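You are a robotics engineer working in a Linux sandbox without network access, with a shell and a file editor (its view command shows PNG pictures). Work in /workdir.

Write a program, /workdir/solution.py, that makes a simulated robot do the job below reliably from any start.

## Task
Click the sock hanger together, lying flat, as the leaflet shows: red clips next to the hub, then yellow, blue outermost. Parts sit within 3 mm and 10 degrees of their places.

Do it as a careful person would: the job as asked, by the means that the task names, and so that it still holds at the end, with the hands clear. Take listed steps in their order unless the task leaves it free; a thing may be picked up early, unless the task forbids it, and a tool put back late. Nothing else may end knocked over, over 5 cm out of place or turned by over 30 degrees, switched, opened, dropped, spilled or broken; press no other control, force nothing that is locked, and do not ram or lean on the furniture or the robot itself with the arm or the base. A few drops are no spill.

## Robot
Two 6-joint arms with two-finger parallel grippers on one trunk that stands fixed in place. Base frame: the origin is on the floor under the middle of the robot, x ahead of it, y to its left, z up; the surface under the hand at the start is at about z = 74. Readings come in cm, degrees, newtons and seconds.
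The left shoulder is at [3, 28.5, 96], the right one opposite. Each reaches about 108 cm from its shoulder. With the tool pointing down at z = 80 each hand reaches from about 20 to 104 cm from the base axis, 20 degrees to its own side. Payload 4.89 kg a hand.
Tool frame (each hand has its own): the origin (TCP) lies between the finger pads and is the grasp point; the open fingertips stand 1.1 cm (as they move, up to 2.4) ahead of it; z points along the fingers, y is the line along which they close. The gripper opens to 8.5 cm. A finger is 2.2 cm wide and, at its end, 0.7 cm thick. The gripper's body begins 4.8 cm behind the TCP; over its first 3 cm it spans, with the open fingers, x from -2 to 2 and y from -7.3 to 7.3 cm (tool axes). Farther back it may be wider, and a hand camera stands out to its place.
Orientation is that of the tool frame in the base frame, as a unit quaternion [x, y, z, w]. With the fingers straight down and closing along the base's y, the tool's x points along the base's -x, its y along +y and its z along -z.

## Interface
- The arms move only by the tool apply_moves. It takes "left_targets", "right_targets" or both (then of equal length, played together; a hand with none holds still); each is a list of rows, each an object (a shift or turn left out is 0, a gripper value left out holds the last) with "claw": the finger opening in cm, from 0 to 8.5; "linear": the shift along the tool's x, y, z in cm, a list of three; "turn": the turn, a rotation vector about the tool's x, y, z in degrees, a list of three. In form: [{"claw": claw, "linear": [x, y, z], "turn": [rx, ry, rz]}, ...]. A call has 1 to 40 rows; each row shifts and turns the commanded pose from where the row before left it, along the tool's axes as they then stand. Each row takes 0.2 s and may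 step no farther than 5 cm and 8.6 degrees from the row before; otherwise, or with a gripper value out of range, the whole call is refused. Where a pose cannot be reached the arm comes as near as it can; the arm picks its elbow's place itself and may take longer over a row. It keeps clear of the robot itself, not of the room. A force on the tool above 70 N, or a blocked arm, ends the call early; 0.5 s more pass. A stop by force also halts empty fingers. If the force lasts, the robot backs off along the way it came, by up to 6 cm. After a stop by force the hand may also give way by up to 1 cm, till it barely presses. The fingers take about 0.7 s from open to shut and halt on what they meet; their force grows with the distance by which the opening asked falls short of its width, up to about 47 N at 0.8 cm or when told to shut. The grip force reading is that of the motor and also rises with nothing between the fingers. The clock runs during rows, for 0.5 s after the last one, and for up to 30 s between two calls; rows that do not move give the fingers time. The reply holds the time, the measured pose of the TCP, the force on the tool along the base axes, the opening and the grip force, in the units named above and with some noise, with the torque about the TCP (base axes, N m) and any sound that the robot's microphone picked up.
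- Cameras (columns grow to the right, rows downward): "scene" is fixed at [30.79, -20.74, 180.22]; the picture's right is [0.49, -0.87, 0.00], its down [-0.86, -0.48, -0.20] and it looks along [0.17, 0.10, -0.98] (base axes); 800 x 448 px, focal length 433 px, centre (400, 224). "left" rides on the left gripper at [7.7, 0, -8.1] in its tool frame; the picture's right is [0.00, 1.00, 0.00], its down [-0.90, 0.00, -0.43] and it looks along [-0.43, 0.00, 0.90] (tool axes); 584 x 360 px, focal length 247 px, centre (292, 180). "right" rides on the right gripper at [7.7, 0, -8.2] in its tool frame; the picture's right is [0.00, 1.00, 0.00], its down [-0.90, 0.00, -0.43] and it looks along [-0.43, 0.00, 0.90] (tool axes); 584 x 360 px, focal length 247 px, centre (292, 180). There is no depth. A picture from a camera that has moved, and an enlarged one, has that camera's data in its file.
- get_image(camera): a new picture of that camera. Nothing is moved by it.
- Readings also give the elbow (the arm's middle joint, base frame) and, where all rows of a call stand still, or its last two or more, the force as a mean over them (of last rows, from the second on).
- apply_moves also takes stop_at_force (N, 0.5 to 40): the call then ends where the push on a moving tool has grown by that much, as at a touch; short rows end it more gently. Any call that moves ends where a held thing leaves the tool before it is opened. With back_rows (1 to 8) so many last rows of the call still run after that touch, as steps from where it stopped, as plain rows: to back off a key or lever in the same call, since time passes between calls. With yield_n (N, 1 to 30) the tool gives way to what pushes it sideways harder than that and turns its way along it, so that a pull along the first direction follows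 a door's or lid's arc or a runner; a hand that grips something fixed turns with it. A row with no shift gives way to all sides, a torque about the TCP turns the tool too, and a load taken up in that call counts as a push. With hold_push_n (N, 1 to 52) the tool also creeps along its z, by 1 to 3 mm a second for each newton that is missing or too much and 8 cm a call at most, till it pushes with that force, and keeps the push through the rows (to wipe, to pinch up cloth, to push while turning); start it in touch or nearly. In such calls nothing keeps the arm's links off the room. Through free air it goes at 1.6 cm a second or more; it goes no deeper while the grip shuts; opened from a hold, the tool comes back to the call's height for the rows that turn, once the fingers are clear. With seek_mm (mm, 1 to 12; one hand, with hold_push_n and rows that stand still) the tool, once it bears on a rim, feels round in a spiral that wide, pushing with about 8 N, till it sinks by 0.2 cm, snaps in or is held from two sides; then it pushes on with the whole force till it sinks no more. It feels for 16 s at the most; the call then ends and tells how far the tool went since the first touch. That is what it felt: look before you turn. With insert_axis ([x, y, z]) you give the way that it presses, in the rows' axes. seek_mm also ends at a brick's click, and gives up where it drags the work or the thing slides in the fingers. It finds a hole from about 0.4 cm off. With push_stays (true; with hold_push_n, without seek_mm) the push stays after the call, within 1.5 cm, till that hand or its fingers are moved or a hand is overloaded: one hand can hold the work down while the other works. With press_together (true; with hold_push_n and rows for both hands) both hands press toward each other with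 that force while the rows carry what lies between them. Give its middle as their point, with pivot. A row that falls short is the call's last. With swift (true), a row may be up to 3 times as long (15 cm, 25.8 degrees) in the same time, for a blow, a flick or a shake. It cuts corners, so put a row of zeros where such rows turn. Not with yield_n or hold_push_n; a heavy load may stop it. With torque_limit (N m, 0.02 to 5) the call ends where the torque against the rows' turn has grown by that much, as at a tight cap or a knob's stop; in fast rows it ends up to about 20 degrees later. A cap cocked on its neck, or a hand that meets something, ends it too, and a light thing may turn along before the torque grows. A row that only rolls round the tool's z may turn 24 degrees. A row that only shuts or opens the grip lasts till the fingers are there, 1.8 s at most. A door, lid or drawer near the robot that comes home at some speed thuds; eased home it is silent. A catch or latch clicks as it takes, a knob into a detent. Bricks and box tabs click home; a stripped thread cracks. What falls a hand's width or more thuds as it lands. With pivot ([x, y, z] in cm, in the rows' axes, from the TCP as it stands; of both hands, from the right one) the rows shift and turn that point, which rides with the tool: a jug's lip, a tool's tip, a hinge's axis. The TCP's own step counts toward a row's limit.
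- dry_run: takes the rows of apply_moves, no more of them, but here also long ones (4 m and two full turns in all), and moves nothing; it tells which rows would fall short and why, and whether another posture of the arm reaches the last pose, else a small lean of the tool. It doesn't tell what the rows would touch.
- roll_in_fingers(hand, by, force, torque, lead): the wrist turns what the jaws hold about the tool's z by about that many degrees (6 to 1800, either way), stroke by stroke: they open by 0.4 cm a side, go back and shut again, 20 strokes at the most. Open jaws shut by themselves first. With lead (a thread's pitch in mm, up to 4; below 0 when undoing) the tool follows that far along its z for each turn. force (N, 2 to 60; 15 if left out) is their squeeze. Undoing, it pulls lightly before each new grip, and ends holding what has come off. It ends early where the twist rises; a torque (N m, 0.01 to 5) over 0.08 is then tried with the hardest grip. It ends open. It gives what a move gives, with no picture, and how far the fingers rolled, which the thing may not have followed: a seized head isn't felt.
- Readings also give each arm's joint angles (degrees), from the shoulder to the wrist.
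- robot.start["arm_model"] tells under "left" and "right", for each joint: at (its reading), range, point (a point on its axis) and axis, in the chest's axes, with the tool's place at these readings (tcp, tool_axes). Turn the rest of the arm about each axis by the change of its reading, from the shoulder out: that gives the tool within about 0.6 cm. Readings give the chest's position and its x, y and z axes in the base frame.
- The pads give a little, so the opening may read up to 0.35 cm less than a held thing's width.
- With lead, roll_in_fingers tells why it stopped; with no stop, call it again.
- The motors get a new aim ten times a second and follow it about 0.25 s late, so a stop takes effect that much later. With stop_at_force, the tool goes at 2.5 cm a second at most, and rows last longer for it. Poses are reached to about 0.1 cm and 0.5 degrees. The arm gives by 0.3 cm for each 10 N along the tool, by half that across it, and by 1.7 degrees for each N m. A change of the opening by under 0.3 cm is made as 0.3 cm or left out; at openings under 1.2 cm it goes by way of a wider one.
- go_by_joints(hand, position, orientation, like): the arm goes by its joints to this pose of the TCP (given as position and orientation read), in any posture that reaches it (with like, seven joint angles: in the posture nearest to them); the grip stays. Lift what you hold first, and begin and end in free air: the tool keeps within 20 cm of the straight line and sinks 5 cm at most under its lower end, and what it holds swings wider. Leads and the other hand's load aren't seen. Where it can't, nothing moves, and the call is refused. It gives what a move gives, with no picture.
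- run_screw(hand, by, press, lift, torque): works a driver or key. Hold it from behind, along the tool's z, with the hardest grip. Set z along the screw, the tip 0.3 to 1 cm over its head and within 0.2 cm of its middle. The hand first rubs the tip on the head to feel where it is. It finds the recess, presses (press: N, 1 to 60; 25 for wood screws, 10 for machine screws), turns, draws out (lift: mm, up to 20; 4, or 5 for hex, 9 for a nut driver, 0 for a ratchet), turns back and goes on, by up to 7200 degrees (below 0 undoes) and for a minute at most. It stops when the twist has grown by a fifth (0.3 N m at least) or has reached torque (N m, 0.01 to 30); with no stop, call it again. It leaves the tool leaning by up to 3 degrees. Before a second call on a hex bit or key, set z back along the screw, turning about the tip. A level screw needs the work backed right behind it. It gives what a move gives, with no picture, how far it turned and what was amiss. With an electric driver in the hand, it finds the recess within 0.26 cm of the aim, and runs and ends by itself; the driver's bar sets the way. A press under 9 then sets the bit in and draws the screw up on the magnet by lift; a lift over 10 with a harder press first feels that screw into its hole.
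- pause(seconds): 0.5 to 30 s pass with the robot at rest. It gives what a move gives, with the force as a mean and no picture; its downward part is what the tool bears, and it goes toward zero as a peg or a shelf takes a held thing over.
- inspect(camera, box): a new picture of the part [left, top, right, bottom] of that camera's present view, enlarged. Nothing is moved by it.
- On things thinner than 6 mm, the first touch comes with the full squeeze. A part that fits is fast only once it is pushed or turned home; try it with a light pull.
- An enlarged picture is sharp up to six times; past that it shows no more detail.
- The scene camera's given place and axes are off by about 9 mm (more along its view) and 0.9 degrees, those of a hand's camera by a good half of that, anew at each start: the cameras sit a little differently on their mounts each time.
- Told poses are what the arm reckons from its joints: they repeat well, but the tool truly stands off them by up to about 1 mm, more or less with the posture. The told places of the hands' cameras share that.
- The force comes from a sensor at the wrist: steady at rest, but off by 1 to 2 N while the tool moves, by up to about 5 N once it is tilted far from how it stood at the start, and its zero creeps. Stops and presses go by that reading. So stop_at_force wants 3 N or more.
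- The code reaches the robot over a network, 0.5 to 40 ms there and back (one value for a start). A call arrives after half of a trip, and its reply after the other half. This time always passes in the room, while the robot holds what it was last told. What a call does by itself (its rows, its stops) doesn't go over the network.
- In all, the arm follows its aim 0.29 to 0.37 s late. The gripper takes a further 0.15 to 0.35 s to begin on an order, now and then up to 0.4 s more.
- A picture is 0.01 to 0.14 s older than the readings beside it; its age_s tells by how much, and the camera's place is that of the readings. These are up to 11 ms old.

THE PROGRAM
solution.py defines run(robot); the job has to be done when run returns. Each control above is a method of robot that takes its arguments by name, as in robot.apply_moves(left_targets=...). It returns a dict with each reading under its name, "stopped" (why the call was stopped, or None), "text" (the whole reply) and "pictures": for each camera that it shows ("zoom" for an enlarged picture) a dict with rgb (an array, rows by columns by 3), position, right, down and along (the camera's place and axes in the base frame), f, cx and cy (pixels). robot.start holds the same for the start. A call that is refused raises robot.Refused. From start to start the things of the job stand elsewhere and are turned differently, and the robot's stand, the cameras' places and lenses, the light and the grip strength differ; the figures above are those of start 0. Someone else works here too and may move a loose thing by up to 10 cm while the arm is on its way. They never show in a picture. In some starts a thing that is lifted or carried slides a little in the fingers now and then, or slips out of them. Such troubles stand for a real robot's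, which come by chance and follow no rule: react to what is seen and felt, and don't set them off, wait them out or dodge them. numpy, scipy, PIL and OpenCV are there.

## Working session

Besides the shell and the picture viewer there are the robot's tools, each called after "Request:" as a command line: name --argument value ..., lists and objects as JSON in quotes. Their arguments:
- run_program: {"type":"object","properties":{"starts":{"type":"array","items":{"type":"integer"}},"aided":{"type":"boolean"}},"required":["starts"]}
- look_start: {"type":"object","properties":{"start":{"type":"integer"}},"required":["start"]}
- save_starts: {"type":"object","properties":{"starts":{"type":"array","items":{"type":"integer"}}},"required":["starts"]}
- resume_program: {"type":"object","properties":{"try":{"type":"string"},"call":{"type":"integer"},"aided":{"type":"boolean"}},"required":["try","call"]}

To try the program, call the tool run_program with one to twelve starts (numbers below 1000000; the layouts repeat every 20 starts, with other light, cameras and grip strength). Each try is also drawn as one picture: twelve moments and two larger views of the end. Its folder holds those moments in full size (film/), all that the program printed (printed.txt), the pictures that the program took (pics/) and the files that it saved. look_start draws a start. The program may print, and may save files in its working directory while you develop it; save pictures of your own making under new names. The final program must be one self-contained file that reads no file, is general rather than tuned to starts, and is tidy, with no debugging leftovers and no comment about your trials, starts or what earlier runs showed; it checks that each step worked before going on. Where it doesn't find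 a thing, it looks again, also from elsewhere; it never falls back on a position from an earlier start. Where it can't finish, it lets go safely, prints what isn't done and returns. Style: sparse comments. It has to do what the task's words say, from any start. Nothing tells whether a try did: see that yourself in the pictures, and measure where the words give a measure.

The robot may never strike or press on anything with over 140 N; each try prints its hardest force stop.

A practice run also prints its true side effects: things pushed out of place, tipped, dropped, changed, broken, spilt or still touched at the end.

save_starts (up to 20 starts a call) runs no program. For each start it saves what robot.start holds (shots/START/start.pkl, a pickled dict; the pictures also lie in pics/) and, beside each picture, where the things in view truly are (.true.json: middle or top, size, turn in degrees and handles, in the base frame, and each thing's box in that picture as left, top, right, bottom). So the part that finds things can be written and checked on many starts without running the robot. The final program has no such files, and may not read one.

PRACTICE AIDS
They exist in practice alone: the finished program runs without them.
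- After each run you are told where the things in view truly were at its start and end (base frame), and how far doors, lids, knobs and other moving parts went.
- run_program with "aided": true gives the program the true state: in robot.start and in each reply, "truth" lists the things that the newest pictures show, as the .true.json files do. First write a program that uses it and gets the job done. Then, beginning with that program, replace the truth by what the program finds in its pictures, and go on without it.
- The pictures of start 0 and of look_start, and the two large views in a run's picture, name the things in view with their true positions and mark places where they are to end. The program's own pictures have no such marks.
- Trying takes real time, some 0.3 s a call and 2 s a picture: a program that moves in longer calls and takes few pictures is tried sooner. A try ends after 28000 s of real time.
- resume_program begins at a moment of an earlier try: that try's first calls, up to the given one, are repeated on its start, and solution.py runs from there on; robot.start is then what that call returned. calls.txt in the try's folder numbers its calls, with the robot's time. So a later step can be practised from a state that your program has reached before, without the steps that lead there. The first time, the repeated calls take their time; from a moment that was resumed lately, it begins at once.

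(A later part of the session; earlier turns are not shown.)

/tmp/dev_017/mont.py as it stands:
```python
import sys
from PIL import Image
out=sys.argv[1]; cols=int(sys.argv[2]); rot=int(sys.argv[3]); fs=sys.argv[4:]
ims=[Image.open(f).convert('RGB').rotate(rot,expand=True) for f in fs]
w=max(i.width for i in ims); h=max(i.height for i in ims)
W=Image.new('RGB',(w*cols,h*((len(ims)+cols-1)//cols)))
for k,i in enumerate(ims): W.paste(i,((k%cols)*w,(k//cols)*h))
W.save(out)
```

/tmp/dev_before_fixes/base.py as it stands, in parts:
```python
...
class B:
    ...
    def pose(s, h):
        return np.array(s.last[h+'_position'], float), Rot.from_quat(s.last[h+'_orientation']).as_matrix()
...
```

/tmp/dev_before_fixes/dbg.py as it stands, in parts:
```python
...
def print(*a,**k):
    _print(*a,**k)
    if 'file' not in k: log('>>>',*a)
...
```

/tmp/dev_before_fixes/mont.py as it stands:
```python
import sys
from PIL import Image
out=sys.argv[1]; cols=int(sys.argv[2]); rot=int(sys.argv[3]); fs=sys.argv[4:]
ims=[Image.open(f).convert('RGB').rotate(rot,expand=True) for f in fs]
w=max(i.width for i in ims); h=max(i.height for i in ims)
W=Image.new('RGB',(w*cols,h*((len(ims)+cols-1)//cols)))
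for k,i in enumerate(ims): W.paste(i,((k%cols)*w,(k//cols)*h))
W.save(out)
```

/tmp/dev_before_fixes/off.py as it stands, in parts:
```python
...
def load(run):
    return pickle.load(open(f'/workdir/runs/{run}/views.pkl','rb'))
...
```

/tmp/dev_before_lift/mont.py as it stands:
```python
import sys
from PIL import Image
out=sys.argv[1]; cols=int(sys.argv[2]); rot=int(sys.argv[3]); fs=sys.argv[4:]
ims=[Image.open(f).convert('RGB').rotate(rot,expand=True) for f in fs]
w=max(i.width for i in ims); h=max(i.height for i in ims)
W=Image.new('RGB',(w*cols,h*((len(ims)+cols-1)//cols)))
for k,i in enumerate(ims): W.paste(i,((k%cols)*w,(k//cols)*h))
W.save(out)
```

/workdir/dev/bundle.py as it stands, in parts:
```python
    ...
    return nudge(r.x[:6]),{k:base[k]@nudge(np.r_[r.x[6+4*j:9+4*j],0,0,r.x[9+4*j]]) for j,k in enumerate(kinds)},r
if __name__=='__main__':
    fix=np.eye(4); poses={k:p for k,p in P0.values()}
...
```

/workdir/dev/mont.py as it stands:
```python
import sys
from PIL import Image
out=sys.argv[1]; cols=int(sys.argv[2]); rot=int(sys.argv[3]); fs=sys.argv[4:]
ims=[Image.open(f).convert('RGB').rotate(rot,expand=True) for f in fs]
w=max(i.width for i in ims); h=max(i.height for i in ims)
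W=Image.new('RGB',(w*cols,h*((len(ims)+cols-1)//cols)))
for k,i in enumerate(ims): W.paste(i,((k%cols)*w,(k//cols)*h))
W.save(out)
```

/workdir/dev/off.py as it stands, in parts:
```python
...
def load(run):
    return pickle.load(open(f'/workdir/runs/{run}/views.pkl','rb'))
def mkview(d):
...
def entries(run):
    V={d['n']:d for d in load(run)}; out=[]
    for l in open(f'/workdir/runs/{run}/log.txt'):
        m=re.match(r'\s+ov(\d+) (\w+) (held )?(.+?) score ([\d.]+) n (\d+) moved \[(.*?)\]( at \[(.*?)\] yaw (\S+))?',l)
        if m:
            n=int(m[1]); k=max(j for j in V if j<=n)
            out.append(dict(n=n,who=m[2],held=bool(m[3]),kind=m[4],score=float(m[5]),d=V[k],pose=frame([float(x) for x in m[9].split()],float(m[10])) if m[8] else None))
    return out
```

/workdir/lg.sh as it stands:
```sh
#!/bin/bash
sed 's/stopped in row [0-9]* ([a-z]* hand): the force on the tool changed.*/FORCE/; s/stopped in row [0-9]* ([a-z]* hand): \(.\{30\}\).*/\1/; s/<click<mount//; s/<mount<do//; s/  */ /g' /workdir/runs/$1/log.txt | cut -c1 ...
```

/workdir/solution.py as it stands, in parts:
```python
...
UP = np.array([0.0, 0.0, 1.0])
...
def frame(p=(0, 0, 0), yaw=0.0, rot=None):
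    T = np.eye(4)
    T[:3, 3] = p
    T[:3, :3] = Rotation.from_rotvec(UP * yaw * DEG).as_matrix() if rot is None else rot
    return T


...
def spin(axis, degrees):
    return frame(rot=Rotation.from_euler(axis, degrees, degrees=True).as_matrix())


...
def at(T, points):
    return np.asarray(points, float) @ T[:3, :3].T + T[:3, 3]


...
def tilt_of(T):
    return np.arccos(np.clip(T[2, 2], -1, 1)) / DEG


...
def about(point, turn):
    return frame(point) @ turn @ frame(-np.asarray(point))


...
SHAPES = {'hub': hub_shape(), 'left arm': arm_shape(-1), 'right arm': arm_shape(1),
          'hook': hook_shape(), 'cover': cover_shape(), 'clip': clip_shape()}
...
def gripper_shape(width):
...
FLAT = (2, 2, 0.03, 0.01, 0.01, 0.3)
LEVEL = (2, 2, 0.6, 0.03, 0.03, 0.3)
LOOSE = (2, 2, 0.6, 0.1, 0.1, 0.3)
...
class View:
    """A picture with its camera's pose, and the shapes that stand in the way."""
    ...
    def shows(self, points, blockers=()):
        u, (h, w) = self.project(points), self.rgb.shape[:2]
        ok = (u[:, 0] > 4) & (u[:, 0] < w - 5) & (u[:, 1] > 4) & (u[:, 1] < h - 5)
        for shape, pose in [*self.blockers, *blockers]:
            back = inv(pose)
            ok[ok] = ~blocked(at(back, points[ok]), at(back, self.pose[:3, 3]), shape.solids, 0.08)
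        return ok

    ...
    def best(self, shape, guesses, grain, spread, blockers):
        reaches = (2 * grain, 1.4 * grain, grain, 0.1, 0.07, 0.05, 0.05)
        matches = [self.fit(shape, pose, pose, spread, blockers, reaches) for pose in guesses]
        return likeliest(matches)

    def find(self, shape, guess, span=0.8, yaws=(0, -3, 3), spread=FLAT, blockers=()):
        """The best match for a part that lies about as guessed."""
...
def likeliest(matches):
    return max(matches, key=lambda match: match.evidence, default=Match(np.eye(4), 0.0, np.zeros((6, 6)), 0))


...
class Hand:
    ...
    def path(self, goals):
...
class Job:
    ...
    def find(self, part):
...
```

```bash
cd /workdir; W=175 ./lg.sh 024_start24 | sed -n '652,688p;733,812p' | grep -v "move<travel<survey"
```

```text
SABOTAGE dropped blue clip of the left arm at 0.43
 t709 r let_go<keep_hold<thread [68.52 -1.76 80.99] yaw 0 miss [0. 0. 0.] F [0.3 0.2 0.3] w 2.91 
 t711 r move<let_go<keep_hold [68.51 -1.73 86.91] yaw 0 miss [-0.01 0.03 -0.08] F [-0.2 0.3 0.2] w 2.91 
>>> Trying again: the blue clip of the left arm slipped out
 t713 r move<travel<search [62.92 -1.77 89.98] yaw 0 miss [0.01 0.02 0. ] F [0.5 1. 0.6] w 8.51 
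 ov331 recognise clip score 0.72 n 289 moved [-0.72 0.30 -0.74 | -0.3 -0.2 5.5] at [69.33 -4.68 73.54] yaw -154.5 tilt 0.4
 ov332 recognise clip score 0.72 n 289 moved [-0.72 0.30 -0.74 | -0.3 -0.2 5.5] at [69.33 -4.68 73.54] yaw -154.5 tilt 0.4
 ov333 recognise clip score 0.40 n 288 moved [-0.42 0.42 -0.35 | 5.1 -1.1 5.0] at [69.02 -4.69 73.67] yaw -154.9 tilt 4.9
 ov334 recognise clip score 0.61 n 286 moved [-0.33 0.07 -1.17 | 1.3 -0.2 0.1] at [68.98 -4.83 74.34] yaw -160.0 tilt 11.3
 ov335 recognise clip score 0.39 n 283 moved [-0.20 0.46 0.11 | 6.1 -1.1 0.5] at [68.74 -5.06 74.62] yaw -158.4 tilt 21.9
 ov336 recognise clip score 0.35 n 285 moved [-0.69 0.65 -0.61 | 9.2 6.5 -1.0] at [68.9 -4.89 73.48] yaw -158.2 tilt 13.3
 ov337 recognise clip score 0.30 n 287 moved [0.14 -0.29 -0.20 | 0.5 4.2 2.4] at [68.11 -4.58 75.49] yaw -158.9 tilt 18.8
 ov338 recognise clip score 0.66 n 291 moved [-0.10 0.41 -0.60 | 2.4 -19.8 4.6] at [69.16 -4.86 74.05] yaw -155.9 tilt 3.2
 ov339 recognise clip score 0.34 n 275 moved [0.91 -5.83 -1.15 | 63.6 26.2 -165.2] at [66.21 1.03 74.03] yaw 20.0 tilt 23.0
 ov340 recognise clip score 0.37 n 207 moved [0.25 -0.36 0.31 | -5.6 0.6 2.2] at [68.3 -4.37 75.81] yaw -155.1 tilt 20.8
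 ov341 recognise clip score 0.36 n 288 moved [0.69 0.27 -0.09 | 9.5 -7.1 6.6] at [68.02 -5.12 75.87] yaw -142.9 tilt 96.5
 ov342 recognise clip score 0.31 n 288 moved [0.20 0.40 -0.35 | 0.7 -1.1 -1.4] at [67.81 -5.32 75.44] yaw -150.6 tilt 91.0
 ov343 recognise clip score 0.39 n 274 moved [0.39 0.51 -0.37 | 3.1 -6.8 3.7] at [67.79 -5.33 76.5 ] yaw -164.1 tilt 97.1
 ov344 recognise clip score 0.40 n 275 moved [-0.79 0.30 0.19 | -5.4 -7.6 1.2] at [69.02 -4.79 75.96] yaw -153.8 tilt 82.4
 ov345 recognise clip score 0.32 n 290 moved [-0.18 0.33 0.02 | -3.7 1.9 0.9] at [69.18 -4.74 75.44] yaw -165.6 tilt 92.5
 ov346 recognise clip score 0.39 n 275 moved [0.09 0.38 0.21 | -3.5 -8.4 -4.1] at [69.01 -4.83 76. ] yaw -152.0 tilt 81.2
 ov347 recognise clip score 0.89 n 289 moved [0.58 0.36 0.42 | -1.5 -0.2 -4.7] at [69.22 -4.78 75.02] yaw 3.9 tilt 178.5
 ov348 recognise clip score 0.40 n 289 moved [0.14 -5.64 1.88 | -0.5 22.4 175.2] at [66.69 0.88 74.69] yaw -161.5 tilt 175.4
 ov349 recognise clip score 0.85 n 291 moved [0.54 0.19 1.59 | 5.5 0.0 -3.3] at [69.16 -4.75 75.1 ] yaw 13.5 tilt 175.6
 t719 r move<travel<pick [67.77 -1.98 81.63] yaw 25 miss [ 0. -0. -0.04] F [0.3 0.4 0.5] w 8.51 
 ov350 measure clip score 0.46 n 115 moved [-0.41 -0.02 -0.00 | -0.0 -0.0 20.4] at [68.65 -4.82 74.47] yaw 24.2 tilt 0.0
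 ov351 measure clip score 0.57 n 116 moved [-0.13 -0.03 -0.00 | 0.0 0.1 20.9] at [68.92 -4.81 73.97] yaw 24.7 tilt 0.1
 ov352 measure clip score 0.87 n 291 moved [0.14 0.06 0.25 | 0.8 0.1 -0.4] at [69.21 -4.78 75.08] yaw -3.6 tilt 179.3
 t722 r move<pick<click [67.87 -2. 77.51] yaw 25 miss [ 0.04 0.01 -0. ] F [0.3 0.5 0.6] w 8.51 
 t724 r feel<pick<click [67.9 -1.93 76.51] yaw 25 miss [0.07 0.1 0.9 ] F [ 0.4 -0.7 2. ] w 8.51 FORCE
 t725 r let_go<pick<click [67.84 -2.03 76.53] yaw 25 miss [-0.06 -0.1 0.02] F [0.4 0.1 3.1] w 8.51 
 t727 r move<let_go<pick [67.81 -2.01 82.46] yaw 25 miss [-0.09 -0.08 -0.05] F [0.1 0.2 0.1] w 8.51 
 ov353 measure clip score 0.30 n 127 moved [-0.10 0.16 0.00 | -0.0 0.0 12.5] at [69.05 -4.65 74.48] yaw 8.9 tilt 0.0
 ov354 measure clip score 0.26 n 129 moved [0.17 0.19 -0.00 | 0.0 -0.0 7.6] at [69.32 -4.64 73.98] yaw 4.0 tilt 0.0
 ov355 measure clip score 0.87 n 292 moved [0.09 0.00 0.15 | 0.1 0.1 -0.1] at [69.22 -4.78 75.07] yaw 5.5 tilt 179.5
>>> Trying again: the fingers did not get the blue clip of the left arm
 t730 r move<travel<pick [67.8 -2.09 81.59] yaw 25 miss [-0.05 -0.06 -0.01] F [0. 0.5 0.2] w 8.51 
 t775 r move<travel<park [ 45.2 -50.05 105.89] yaw 0 miss [ 0.2 -0.05 -0.09] F [0.3 0.5 0.3] w 0.0 
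 ov377 recognise clip score 0.81 n 232 moved [-0.26 0.30 -0.48 | -3.8 -0.7 5.2] at [72.15 -4.34 73.8 ] yaw -154.8 tilt 3.9
 t787 l move<travel<park [ 45.01 49.94 106.03] yaw 0 miss [ 0.01 -0.06 0.04] F [1. 0.1 1.4] w 8.51 
survey lost []
 t798 r move<travel<pick [72.01 -4.07 82.84] yaw -65 miss [-0.01 -0.08 -0.13] F [-0.1 0.6 0.5] w 3.19 
 ov378 measure clip score 0.37 n 223 moved [0.17 -0.07 -0.00 | -0.0 -0.0 -1.2] at [71.93 -4.28 74.47] yaw -155.9 tilt 0.0
 ov379 measure clip score 0.72 n 223 moved [0.12 0.54 0.00 | 0.0 -0.0 0.1] at [72.24 -4.81 73.98] yaw -154.7 tilt 0.0
 ov380 measure clip score 0.96 n 223 moved [0.13 0.34 -0.31 | -0.0 -0.3 0.1] at [72.13 -4.62 73.59] yaw -154.6 tilt 4.0
 t801 r move<pick<click [72.06 -4.4 78.76] yaw -65 miss [-0.02 -0.05 -0.1 ] F [0.4 0.3 0.7] w 3.19 
 t803 r feel<pick<click [71.98 -4.24 76.85] yaw -65 miss [-0.02 0. -0.11] F [0.6 0.3 0.3] w 3.19 
 t805 r grip<pick<click [71.98 -4.24 76.84] yaw -65 miss [-0.02 0. -0.12] F [0.3 0.1 0.6] w 1.79 
 ov381 pick held clip score 0.82 n 158 moved [0.01 0.11 -0.30 | -1.1 0.7 -0.2]
 t809 r move<carry<thread [63.76 26.85 80.27] yaw 3 miss [-0.03 -0.06 -0.11] F [0.2 0.2 0.4] w 1.79 
 ov382 thread held clip score 0.86 n 160 moved [0.00 0.00 -0.00 | -0.0 0.0 -0.0]
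 ov383 thread left arm score 0.86 n 123 moved [-0.00 0.20 0.00 | -0.0 0.0 -0.0] at [63.81 8.46 73.98] yaw -87.0 tilt 0.0
 t811 r move<thread<thread [61.79 22.31 80.27] yaw 3 miss [ 0.04 -0.08 -0.07] F [-0.1 0.7 0.3] w 1.79 
 t815 r feel<thread<thread [61.8 22.34 77.36] yaw 3 miss [ 0.04 -0.02 0.48] F [0.3 0.7 1.3] w 1.79 FORCE
 THREAD True above seat [0.05 0.03 0.18 | -1.2 0.6 -0.0]
 t816 r press [61.8 22.34 77.36] yaw 3 miss [0. 0. 0.25] F [-0.4 0.2 4.5] w 1.79 
 t816 r press [61.81 22.35 77.36] yaw 3 miss [0.01 0.01 0.5 ] F [-1.6 -1. 10.2] w 1.79 
 t817 r press [61.8 22.34 77.36] yaw 3 miss [0. 0. 0.75] F [ 0.9 0.8 12.8] w 1.79 
 t818 r press [61.82 22.36 77.36] yaw 3 miss [0.02 0.02 1. ] F [-3.2 -2.2 19.6] w 1.79 
 t819 r press [61.82 22.37 77.34] yaw 3 miss [0.02 0.03 1.23] F [-1.3 -0.8 21.9] w 1.79 
 t820 r press [61.82 22.37 77.34] yaw 3 miss [0.02 0.03 1.48] F [-2. -2.2 27.9] w 1.79 
 t821 r press [61.84 22.38 77.34] yaw 3 miss [0.04 0.04 1.73] F [-2.9 -3.1 31.4] w 1.79 
 t822 r press [61.83 22.42 77.31] yaw 3 miss [0.03 0.08 1.95] F [-4. -4.5 36.9] w 1.79 
 t823 r press [61.85 22.44 77.31] yaw 3 miss [0.05 0.1 2.2 ] F [-4.7 -5.8 40.7] w 1.79 
 t824 r press [61.88 22.45 77.27] yaw 3 miss [0.08 0.11 2.41] F [-4.8 -4.1 44.7] w 1.79 
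 t824 r press [61.93 22.48 77.2 ] yaw 3 miss [0.13 0.14 2.59] F [-4.9 -4.7 47.8] w 1.79 
 t825 r press [61.97 22.51 77.16] yaw 3 miss [0.17 0.17 2.8 ] F [-4.1 -6.1 51.7] w 1.79 
 t826 r press [62. 22.51 77.09] yaw 3 miss [0.2 0.17 2.98] F [-4.3 -4.9 54.1] w 1.79 
 t829 r let_go [62.03 22.55 77.09] yaw 3 miss [0.03 0.04 0. ] F [0. 0.4 0.8] w 2.8 
 t831 r move<let_go<click [61.74 22.35 80.07] yaw 3 miss [-0.26 -0.16 -3.02] F [ 0.3 0.2 -0.1] w 2.77 
 ov384 on_seat clip score 0.89 n 211 moved [0.03 -0.03 0.13 | 0.1 0.2 -0.6] at [62.24 22.37 74.11] yaw -87.6 tilt 0.2
 ov385 on_seat left arm score 0.90 n 73 moved [0.00 -0.17 -0.00 | -0.1 -0.2 -0.7] at [63.64 8.45 73.97] yaw -87.6 tilt 0.2
 CHECK blue clip of the left arm True
 t834 r move<travel<click [62.28 22.37 78.86] yaw 3 miss [ 0.05 0.01 -0.01] F [0.3 0.2 0.6] w 0.0 
 t836 r feel [62.27 22.39 78.03] yaw 3 miss [0.04 0.03 0.66] F [0.5 0.4 1.4] w 0.0 FORCE
 t837 r press [62.27 22.39 78.03] yaw 3 miss [0. 0. 0.25] F [-0.6 -0.4 6.5] w 0.0 
 t838 r press [62.28 22.39 78.02] yaw 3 miss [0.01 0. 0.49] F [-1.2 -1.7 10.2] w 0.0 
 t839 r press [62.29 22.4 78.02] yaw 3 miss [0.02 0.01 0.74] F [-1.8 -2.4 13.7] w 0.0 
 t840 r press [62.31 22.41 78.01] yaw 3 miss [0.04 0.02 0.98] F [-2.6 -3.5 19.6] w 0.0 
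 t840 r press [62.35 22.43 78.04] yaw 3 miss [0.08 0.04 1.26] F [-3.7 -4. 23.1] w 0.0 
 t841 r press [62.36 22.44 78.04] yaw 3 miss [0.09 0.05 1.51] F [-4.1 -2.5 27.8] w 0.0 
 t842 r press [62.37 22.45 78.04] yaw 3 miss [0.1 0.06 1.76] F [-2.5 -3.6 31.6] w 0.0 
 t843 r press [62.39 22.46 78.04] yaw 3 miss [0.12 0.07 2.01] F [-3.2 -4.4 36.4] w 0.0 
 t844 r press [62.4 22.48 78.03] yaw 3 miss [0.13 0.09 2.25] F [-3.7 -5.3 40.3] w 0.0 
 t845 r press [62.41 22.52 78.03] yaw 3 miss [0.14 0.13 2.5 ] F [-5. -6.2 45.6] w 0.0 
 t846 r press [62.53 22.53 77.69] yaw 3 miss [0.26 0.14 2.41] F [0.4 1. 3. ] w 0.0 the force on the tool passed i
 t848 r move [62.19 22.36 82.6 ] yaw 3 miss [-0.04 -0. -0.07] F [ 0.1 0.4 -1.6] w 0.0 
 t850 r grip [62.21 22.35 82.63] yaw 3 miss [-0.01 -0.01 -0.02] F [0.4 0.6 0.5] w 6.05 
 ov386 on_seat clip score 0.33 n 212 moved [0.66 -0.20 0.40 | 2.2 -0.2 -0.6] at [62.1 21.74 74.38] yaw -88.2 tilt 2.2
 CHECK blue clip of the left arm False
>>> Trying again: the blue clip of the left arm is not on its seat
 t857 r move<travel<park [ 45.12 -50.08 106.06] yaw 0 miss [ 0.12 -0.08 0.08] F [0.5 1. 0.2] w 6.05 
 t863 l move<travel<search [60.75 6.32 90.03] yaw 0 miss [ 0.02 -0.04 0.04] F [0.6 0. 1.3] w 8.51 
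 ov387 recognise joined score 0.86 n 2161 moved [0.00 0.21 -0.25 | -0.2 -0.0 0.3] at [63.14 7.44 74.04] yaw -88.2 tilt 0.2
 t868 l move<travel<search [56.19 22.28 89.98] yaw 0 miss [-0.01 -0. -0.01] F [ 0.3 -0.6 1. ] w 8.51 
 ov388 recognise clip score 0.74 n 259 moved [-0.10 0.11 -0.40 | 3.4 0.2 0.2] at [61.53 22.01 73.88] yaw -109.8 tilt 3.4
 ov389 recognise clip score 0.74 n 259 moved [-0.10 0.11 -0.40 | 3.4 0.2 0.2] at [61.53 22.01 73.88] yaw -109.8 tilt 3.4
 ov390 recognise clip score 0.68 n 253 moved [-0.20 -0.08 -0.48 | -0.2 1.8 2.5] at [61.17 22.24 73.64] yaw -107.7 tilt 10.3
 ov391 recognise clip score 0.53 n 258 moved [0.17 -0.54 0.22 | -7.5 0.3 1.2] at [60.85 21.96 75.62] yaw -108.8 tilt 2.5
 ov392 recognise clip score 0.57 n 304 moved [-0.22 -0.22 -0.20 | -1.3 13.7 1.9] at [61.17 21.97 74.33] yaw -108.4 tilt 6.5
 ov393 recognise clip score 0.54 n 301 moved [-0.21 -0.40 -0.24 | 0.5 11.0 2.9] at [60.81 22.07 74.18] yaw -106.3 tilt 13.3
 ov394 recognise clip score 0.43 n 304 moved [0.09 -0.41 -0.27 | -5.0 7.3 1.7] at [60.96 21.7 75.39] yaw -110.3 tilt 13.6
 ov395 recognise clip score 0.54 n 246 moved [0.01 -0.10 0.25 | -3.6 -9.8 0.1] at [61.33 22.08 74.82] yaw -109.3 tilt 10.7
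 ov396 recognise clip score 0.54 n 253 moved [-0.18 -0.72 0.53 | 1.8 -5.4 3.1] at [60.75 22.38 75.08] yaw -108.5 tilt 16.6
 ov397 recognise clip score 0.54 n 230 moved [0.06 -0.54 0.03 | -7.2 -3.9 -1.3] at [60.98 22.24 75.6 ] yaw -108.6 tilt 16.2
 ov398 recognise clip score 0.42 n 189 moved [0.12 -5.37 0.81 | 179.2 -1.3 -2.4] at [56.43 24. 75.31] yaw 70.0 tilt 91.5
 ov399 recognise clip score 0.52 n 169 moved [0.80 -1.11 -0.41 | 1.7 6.7 9.6] at [60.11 21.36 76.3 ] yaw -90.4 tilt 83.1
 ov400 recognise clip score 0.51 n 192 moved [1.68 -5.16 0.56 | -175.7 -32.4 9.3] at [56.29 23.78 76.8 ] yaw 60.2 tilt 96.0
 ov401 recognise clip score 0.51 n 183 moved [-0.77 -0.45 0.39 | -1.2 1.7 -1.4] at [61.03 22.28 75.96] yaw -110.3 tilt 91.8
 ov402 recognise clip score 0.47 n 184 moved [0.49 -0.57 0.28 | -1.8 1.3 4.2] at [60.84 22.47 74.94] yaw -114.1 tilt 91.5
 ov403 recognise clip score 0.52 n 161 moved [0.39 -0.13 0.34 | -0.4 1.4 -3.5] at [61.37 22.21 75.63] yaw -102.9 tilt 91.4
 ov404 recognise clip score 0.88 n 258 moved [0.05 -0.06 -0.16 | -4.6 1.0 -0.5] at [61.35 22.02 75.61] yaw 93.4 tilt 175.3
 ov405 recognise clip score 0.58 n 228 moved [-0.10 -0.30 -0.45 | -1.5 6.4 -1.9] at [61.21 21.91 76.08] yaw -6.1 tilt 169.3
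```

```bash
cd /workdir/runs/024_start24; python3 /workdir/dev/mont.py /tmp/m.png 2 0 ov347_*.jpg ov352_*.jpg ov377_*.jpg ov380_*.jpg; cd /workdir;  W=175 ./lg.sh 024_start24 | sed -n '688,733p' | grep "FORCE\|score 0.[89]"
```

```text
 ov358 measure clip score 0.87 n 291 moved [0.06 -0.02 0.13 | 0.0 -0.1 0.0] at [69.21 -4.77 75.07] yaw -19.2 tilt 179.4
 t734 r feel<pick<click [67.81 -2. 76.52] yaw 25 miss [-0.03 0.01 0.92] F [ 0.5 -0.4 1.6] w 8.51 FORCE
 ov361 measure clip score 0.87 n 292 moved [0.06 0.01 0.13 | -0.0 0.1 -0.0] at [69.21 -4.79 75.07] yaw 2.8 tilt 179.4
 ov364 measure clip score 0.86 n 291 moved [0.06 -0.01 0.12 | 0.1 0.0 -0.0] at [69.2 -4.78 75.09] yaw 0.6 tilt 179.5
 t744 r feel<pick<click [67.84 -2.01 76.53] yaw 25 miss [0. 0.01 0.93] F [ 0.3 -0.3 2. ] w 8.51 FORCE
 ov367 measure clip score 0.87 n 292 moved [0.07 0.01 0.12 | -0.1 0.0 0.0] at [69.22 -4.78 75.07] yaw 4.9 tilt 179.4
 ov370 measure clip score 0.87 n 291 moved [0.08 -0.02 0.13 | 0.1 -0.0 -0.0] at [69.22 -4.76 75.08] yaw -4.6 tilt 179.5
 t754 r feel<pick<click [67.84 -1.97 76.52] yaw 25 miss [-0.02 0.04 0.92] F [ 0.1 -0.5 1.5] w 8.51 FORCE
 ov373 measure clip score 0.87 n 292 moved [0.04 0.03 0.09 | -0.1 -0.0 0.0] at [69.21 -4.79 75.11] yaw -1.3 tilt 179.4
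 ov376 measure clip score 0.88 n 291 moved [0.04 -0.03 0.11 | 0.1 -0.0 -0.0] at [69.2 -4.77 75.09] yaw -6.4 tilt 179.5
 t764 r feel<draw_clear<pick [67.85 -2.02 77.57] yaw 25 miss [ 0.01 -0. 1.97] F [0.5 0.3 1.5] w 0.0 FORCE
```

View /tmp/m.png

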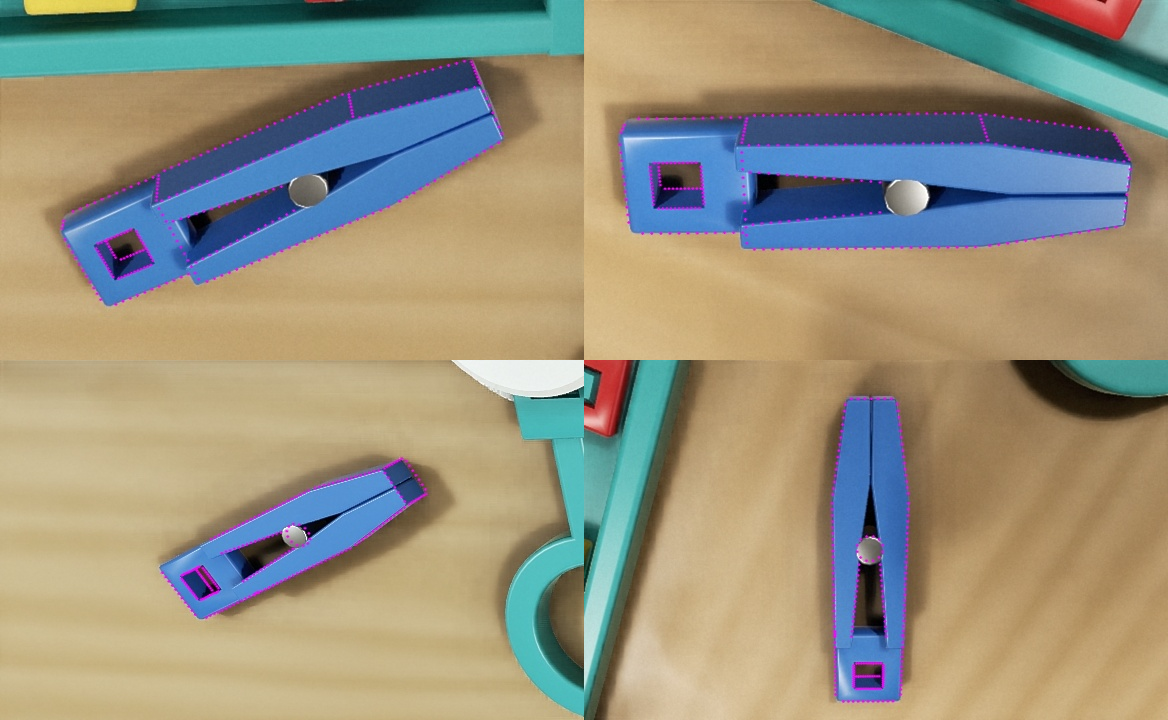

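```bash
cd /workdir; ls runs | sed 's/_start.*//' | sort | uniq -c | tr '\n' ' '; echo; for r in runs/*/; do if [ -f $r/views.pkl ] && [ -f $r/log.txt ]; then n=$(grep -c "measure clip score.*tilt \([1-9]\|0\.[5-9]\)" $r/log.txt); [ $n -gt 0 ] && echo -n "$(basename $r):$n "; fi; done; nproc
```

```text
      1 002       1 003       1 004       1 005       1 006       1 007      12 008       1 009       1 010       6 011      12 012       6 013      12 014       1 015      12 016      12 017       6 018       4 019       6 020      12 022       5 023      10 024 
010_start0:6 011_start16:5 011_start17:6 011_start18:7 011_start3:6 011_start5:5 011_start8:5 012_start1:2 012_start10:1 012_start11:1 012_start12:2 012_start14:1 012_start6:1 013_start15:11 013_start21:11 013_start27:24 014_start1:2 014_start15:3 014_start19:35 014_start21:20 014_start22:27 014_start24:26 014_start27:13 014_start6:2 014_start9:1 015_start15:1 016_start15:13 016_start19:26 016_start22:1 016_start24:4 016_start27:9 016_start43:3 016_start45:1 016_start53:1 016_start6:2 022_start320:1 022_start323:1 022_start331:3 022_start336:6 023_start404:4 023_start409:3 024_start15:2 024_start24:46 024_start27:7 024_start331:1 024_start401:1 024_start409:4 2
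```

```bash
cd /workdir; cat > dev/t_flip.py <<'EOF'
import sys,pickle,re,numpy as np,cv2
sys.path.insert(0,'/workdir')
from solution import *
def mk(v):
    rgb=cv2.imdecode(v['jpg'],1)
    T=v['told']
    pic=dict(rgb=rgb,f=v['f'],cx=v['centre'][0]+.5,cy=v['centre'][1]+.5,position=T[:3,3],right=T[:3,0],down=T[:3,1],along=T[:3,2])
    w=View(pic,inv(T)@v['pose']); w.tool=v['tool']; w.blockers.append((gripper_shape(v['width']),w.tool)); return w
S=SHAPES['clip']
if __name__=='__main__':
  for run in sys.argv[1:]:
    V={v['n']:v for v in pickle.load(open(f'runs/{run}/views.pkl','rb'))}
    L={}
    for l in open(f'runs/{run}/log.txt'):
        m=re.match(r'\s+ov(\d+) measure clip score (\S+) .* at \[\s*(\S+)\s+(\S+)\s+(\S+)\s*\] yaw (\S+) tilt (\S+)',l)
        if m: L[int(m[1])]=[float(x) for x in m.groups()[1:]]
    last=None
    for n,v in V.items():
        if v['who']!='measure' or n+2 not in L or n+2 in V or n+1 in V: continue
        s,x,y,z,yaw,tilt=L[n+2]
        if 60<tilt<120: continue
        if last is not None and abs(last[0]-x)+abs(last[1]-y)<0.2: continue
        last=x,y
        w=mk(v); t=v['table']
        if tilt>120:
            g=w.find(S,frame((x,y,t+1.16))@spin('y',180)@frame(yaw=0),0.3,range(0,360,5),LEVEL,()) if 0 else None
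            c=[w.find(S,frame((x,y,z),a)@spin('y',180),0.2,(0,),LOOSE) for a in range(0,360,8) if w.shows(at(frame((x,y,z),a)@spin('y',180),S.corners)).mean()>0.6]
            p=likeliest(c).pose
        else: p=frame((x,y,z),yaw)
        out=[]
        q=p@about(S.middle,spin('y',180))
        for g in ((p,q) if tilt<90 else (q,p)):
            m=w.find(S,g,1.4,spread=LOOSE)
            low=at(m.pose,S.corners)[:,2].min()-t
            h=low-0.5*(low>0.35)
            sight=at(m.pose,S.middle)-w.pose[:3,3]
            g2=frame(-sight*h/sight[2])@m.pose
            m2=w.best(S,[g2],0.1,FLAT,())
            out.append('%.2f e%.1f tilt %3.0f low %5.2f -> %.2f e%.1f'%(m.score,m.evidence,tilt_of(m.pose),low,m2.score,m2.evidence))
        print(run,n,'flat %.2f %.2f'%(L[n][0],L[n+1][0]),'| UP',out[0],'| BACK',out[1],flush=True)
EOF
(python3 dev/t_flip.py 024_start24 024_start27 024_start15 024_start409 023_start404 > /tmp/f1.txt 2>&1 &  python3 dev/t_flip.py 016_start15 016_start19 016_start27 016_start24 022_start336 022_start331 016_start43 > /tmp/f2.txt 2>&1; wait); cat /tmp/f1.txt /tmp/f2.txt
```

```text
024_start24 201 flat 0.56 0.62 | UP 0.67 e4.3 tilt   8 low  0.15 -> 0.67 e4.3 | BACK 0.68 e4.1 tilt 177 low  0.01 -> 0.67 e4.0
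024_start24 231 flat 0.55 0.45 | UP 0.96 e8.4 tilt  15 low  0.04 -> 0.97 e8.5 | BACK 0.80 e6.0 tilt 166 low  0.26 -> 0.69 e4.4
024_start24 316 flat 0.15 0.15 | UP 0.74 e5.8 tilt   1 low  0.21 -> 0.57 e2.9 | BACK 0.91 e8.7 tilt 179 low  0.39 -> 0.91 e8.7
024_start24 350 flat 0.46 0.57 | UP 0.77 e6.4 tilt   0 low -0.24 -> 0.71 e5.4 | BACK 0.88 e8.1 tilt 179 low -0.14 -> 0.89 e8.3
024_start24 378 flat 0.37 0.72 | UP 0.96 e8.4 tilt   4 low -0.34 -> 0.65 e3.8 | BACK 0.94 e8.0 tilt 180 low -0.02 -> 0.94 e8.0
024_start24 407 flat 0.58 0.66 | UP 0.73 e5.7 tilt   4 low -0.15 -> 0.65 e4.3 | BACK 0.89 e8.3 tilt 175 low -0.06 -> 0.89 e8.3
024_start24 411 flat 0.22 0.29 | UP 0.65 e4.2 tilt   4 low -0.13 -> 0.66 e4.3 | BACK 0.88 e8.2 tilt 175 low -0.04 -> 0.88 e8.2
024_start24 418 flat 0.28 0.31 | UP 0.72 e5.0 tilt   5 low -0.19 -> 0.75 e5.5 | BACK 0.87 e7.3 tilt 175 low -0.08 -> 0.87 e7.4
024_start24 425 flat 0.29 0.34 | UP 0.66 e4.2 tilt   5 low -0.23 -> 0.67 e4.2 | BACK 0.88 e7.8 tilt 175 low -0.07 -> 0.88 e7.7
024_start24 432 flat 0.33 0.40 | UP 0.73 e5.1 tilt   5 low -0.18 -> 0.78 e5.8 | BACK 0.87 e7.3 tilt 175 low -0.07 -> 0.88 e7.4
024_start24 452 flat 0.12 0.11 | UP 0.20 e-2.2 tilt   0 low  0.01 -> 0.18 e-2.6 | BACK 0.20 e-2.3 tilt 179 low -0.07 -> 0.19 e-2.3
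024_start24 512 flat 0.16 0.15 | UP 0.72 e5.4 tilt   0 low -0.19 -> 0.66 e4.3 | BACK 0.85 e7.7 tilt 180 low -0.06 -> 0.88 e8.1
024_start27 217 flat 0.79 0.62 | UP 0.88 e6.9 tilt   2 low  0.64 -> 0.78 e5.5 | BACK 0.73 e5.0 tilt 179 low  0.92 -> 0.70 e4.3
024_start27 225 flat 0.85 0.61 | UP 0.88 e7.0 tilt   1 low  0.60 -> 0.81 e5.9 | BACK 0.72 e4.8 tilt 179 low  0.83 -> 0.60 e3.0
024_start27 233 flat 0.85 0.57 | UP 0.89 e7.0 tilt   2 low  0.66 -> 0.82 e6.0 | BACK 0.78 e5.6 tilt 178 low  0.80 -> 0.62 e3.2
024_start27 268 flat 0.84 0.59 | UP 0.89 e7.3 tilt   2 low  0.64 -> 0.80 e5.9 | BACK 0.76 e5.3 tilt 178 low  0.78 -> 0.63 e3.4
024_start27 273 flat 0.46 0.41 | UP 1.00 e8.9 tilt   1 low  1.45 -> 0.38 e-0.3 | BACK 0.94 e7.9 tilt 177 low  1.53 -> 0.35 e-0.7
024_start27 281 flat 0.86 0.65 | UP 0.94 e7.6 tilt   2 low  0.62 -> 0.86 e6.5 | BACK 0.79 e5.5 tilt 179 low  0.93 -> 0.68 e4.1
024_start15 335 flat 0.50 0.60 | UP 0.63 e3.6 tilt   8 low  0.20 -> 0.56 e2.6 | BACK 0.65 e3.7 tilt 179 low  0.13 -> 0.62 e3.2
024_start15 354 flat 0.21 0.23 | UP 0.91 e7.6 tilt   1 low  0.50 -> 0.91 e7.6 | BACK 0.63 e3.5 tilt 178 low  0.57 -> 0.65 e3.8
024_start15 389 flat 0.70 0.87 | UP 0.91 e7.6 tilt   2 low -0.01 -> 0.91 e7.6 | BACK 0.85 e6.7 tilt 173 low -0.18 -> 0.73 e4.9
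024_start409 124 flat 0.83 0.56 | UP 0.88 e7.0 tilt   1 low  0.61 -> 0.78 e5.5 | BACK 0.69 e4.3 tilt 179 low  0.87 -> 0.65 e3.7
024_start409 132 flat 0.88 0.61 | UP 0.91 e7.7 tilt   1 low  0.57 -> 0.89 e7.3 | BACK 0.87 e7.0 tilt 180 low  0.81 -> 0.69 e4.3
024_start409 140 flat 0.83 0.54 | UP 0.91 e7.4 tilt   1 low  0.62 -> 0.80 e5.7 | BACK 0.76 e5.3 tilt 178 low  0.82 -> 0.63 e3.5
024_start409 155 flat 0.84 0.55 | UP 0.83 e6.2 tilt   1 low  0.57 -> 0.82 e6.1 | BACK 0.71 e4.6 tilt 179 low  0.87 -> 0.67 e3.9
023_start404 91 flat 0.81 0.62 | UP 0.85 e6.4 tilt   1 low  0.64 -> 0.80 e5.7 | BACK 0.73 e4.6 tilt 179 low  0.89 -> 0.70 e4.4
023_start404 99 flat 0.31 0.31 | UP 0.71 e4.7 tilt   2 low  0.71 -> 0.73 e4.9 | BACK 0.69 e4.3 tilt 177 low  0.79 -> 0.61 e3.1
023_start404 110 flat 0.85 0.56 | UP 0.92 e7.3 tilt   1 low  0.68 -> 0.88 e6.7 | BACK 0.78 e5.3 tilt 179 low  0.96 -> 0.64 e3.4
023_start404 118 flat 0.87 0.63 | UP 0.92 e7.3 tilt   1 low  0.63 -> 0.86 e6.4 | BACK 0.82 e6.1 tilt 179 low  0.88 -> 0.70 e4.2
023_start404 126 flat 0.84 0.63 | UP 0.91 e7.1 tilt   1 low  0.57 -> 0.83 e6.0 | BACK 0.76 e5.2 tilt 179 low  0.80 -> 0.68 e4.1
016_start15 112 flat 0.88 0.68 | UP 0.91 e7.3 tilt   0 low  0.58 -> 0.87 e6.8 | BACK 0.79 e5.8 tilt 177 low  0.61 -> 0.78 e5.7
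016_start15 180 flat 0.26 0.36 | UP 0.62 e2.6 tilt  18 low -2.29 -> 0.30 e-1.2 | BACK 0.65 e2.8 tilt 161 low -1.89 -> 0.33 e-0.8
016_start15 720 flat 0.58 0.61 | UP 0.71 e4.6 tilt   6 low  0.42 -> 0.67 e4.0 | BACK 0.76 e5.4 tilt 174 low  0.17 -> 0.72 e4.9
016_start15 837 flat 0.60 0.59 | UP 0.72 e4.7 tilt  16 low  0.66 -> 0.67 e4.1 | BACK 0.65 e3.7 tilt 168 low  0.96 -> 0.51 e1.7
016_start15 847 flat 0.67 0.86 | UP 0.93 e8.0 tilt   2 low -0.04 -> 0.93 e8.0 | BACK 0.88 e7.0 tilt 173 low -0.20 -> 0.73 e4.8
016_start19 201 flat 0.47 0.64 | UP 0.78 e5.7 tilt   3 low -0.33 -> 0.67 e3.9 | BACK 0.86 e6.9 tilt 180 low -0.02 -> 0.87 e7.0
016_start19 225 flat 0.68 0.68 | UP 0.74 e5.0 tilt   1 low  0.08 -> 0.72 e4.8 | BACK 0.82 e6.3 tilt 175 low -0.05 -> 0.81 e6.2
016_start19 259 flat 0.68 0.75 | UP 0.78 e5.7 tilt   0 low  0.10 -> 0.76 e5.3 | BACK 0.84 e6.5 tilt 175 low -0.03 -> 0.84 e6.5
016_start19 335 flat 0.47 0.61 | UP 0.69 e5.0 tilt   2 low -0.34 -> 0.61 e3.6 | BACK 0.84 e7.5 tilt 179 low -0.10 -> 0.84 e7.5
016_start19 523 flat 0.21 0.20 | UP 0.72 e5.5 tilt   1 low  0.24 -> 0.54 e2.3 | BACK 0.89 e8.4 tilt 180 low  0.43 -> 0.90 e8.5
016_start19 569 flat 0.18 0.17 | UP 0.74 e5.8 tilt   1 low -0.24 -> 0.68 e4.7 | BACK 0.89 e8.3 tilt 179 low -0.09 -> 0.90 e8.6
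016_start27 218 flat 0.71 0.53 | UP 0.84 e6.3 tilt   2 low  0.69 -> 0.77 e5.3 | BACK 0.70 e4.4 tilt 179 low  1.06 -> 0.65 e3.6
016_start27 226 flat 0.90 0.59 | UP 0.94 e7.6 tilt   1 low  0.58 -> 0.95 e7.8 | BACK 0.83 e5.9 tilt 177 low  0.46 -> 0.83 e5.9
016_start27 234 flat 0.78 0.54 | UP 0.90 e7.2 tilt   2 low  0.66 -> 0.78 e5.5 | BACK 0.75 e5.1 tilt 178 low  0.90 -> 0.61 e3.1
016_start27 316 flat 0.88 0.58 | UP 0.92 e7.5 tilt   1 low  0.61 -> 0.88 e7.0 | BACK 0.77 e5.2 tilt 177 low  0.58 -> 0.77 e5.3
016_start27 321 flat 0.52 0.39 | UP 0.96 e8.3 tilt  14 low  0.12 -> 0.92 e7.8 | BACK 0.89 e7.3 tilt 165 low  0.28 -> 0.70 e4.5
016_start27 329 flat 0.86 0.58 | UP 0.89 e7.0 tilt   1 low  0.61 -> 0.85 e6.4 | BACK 0.78 e5.4 tilt 180 low  1.01 -> 0.67 e3.8
016_start24 419 flat 0.27 0.26 | UP 0.72 e5.6 tilt  13 low -0.02 -> 0.73 e5.7 | BACK 0.89 e8.3 tilt 166 low -0.01 -> 0.89 e8.3
016_start24 480 flat 0.40 0.55 | UP 0.76 e6.1 tilt   1 low -0.24 -> 0.69 e5.0 | BACK 0.91 e8.7 tilt 180 low -0.07 -> 0.91 e8.7
022_start336 65 flat 0.83 0.54 | UP 0.85 e6.3 tilt   1 low  0.64 -> 0.85 e6.3 | BACK 0.76 e5.1 tilt 179 low  0.81 -> 0.66 e3.7
022_start336 73 flat 0.79 0.65 | UP 0.90 e6.9 tilt   1 low  0.68 -> 0.82 e5.9 | BACK 0.84 e6.0 tilt 177 low  0.82 -> 0.66 e3.8
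022_start336 81 flat 0.88 0.57 | UP 0.87 e6.6 tilt   1 low  0.63 -> 0.89 e7.1 | BACK 0.81 e6.0 tilt 179 low  0.75 -> 0.72 e4.7
022_start336 89 flat 0.74 0.53 | UP 0.80 e5.5 tilt   1 low  0.69 -> 0.76 e5.1 | BACK 0.78 e5.4 tilt 178 low  0.88 -> 0.60 e2.9
022_start336 97 flat 0.88 0.64 | UP 0.90 e6.9 tilt   1 low  0.59 -> 0.89 e6.8 | BACK 0.80 e5.6 tilt 178 low  0.65 -> 0.67 e3.9
022_start336 105 flat 0.85 0.64 | UP 0.87 e6.6 tilt   0 low  0.56 -> 0.85 e6.4 | BACK 0.84 e6.4 tilt 179 low  0.74 -> 0.69 e4.3
022_start331 66 flat 0.10 0.13 | UP 0.20 e-3.2 tilt   2 low  0.12 -> 0.20 e-3.2 | BACK 0.21 e-2.6 tilt 180 low  0.36 -> 0.21 e-2.6
022_start331 207 flat 0.65 0.43 | UP 0.71 e5.3 tilt   1 low  0.26 -> 0.49 e1.6 | BACK 0.90 e8.5 tilt 179 low  0.43 -> 0.89 e8.4
016_start43 54 flat 0.89 0.59 | UP 0.92 e7.8 tilt   1 low  0.61 -> 0.90 e7.5 | BACK 0.79 e5.7 tilt 177 low  0.64 -> 0.76 e5.3
016_start43 71 flat 0.15 0.15 | UP 0.19 e-3.3 tilt   2 low  0.52 -> 0.19 e-3.3 | BACK 0.26 e-2.4 tilt 175 low  0.91 -> 0.23 e-2.8
016_start43 152 flat 0.90 0.68 | UP 0.92 e7.8 tilt   1 low  0.54 -> 0.89 e7.4 | BACK 0.87 e6.9 tilt 179 low  0.77 -> 0.71 e4.6
```

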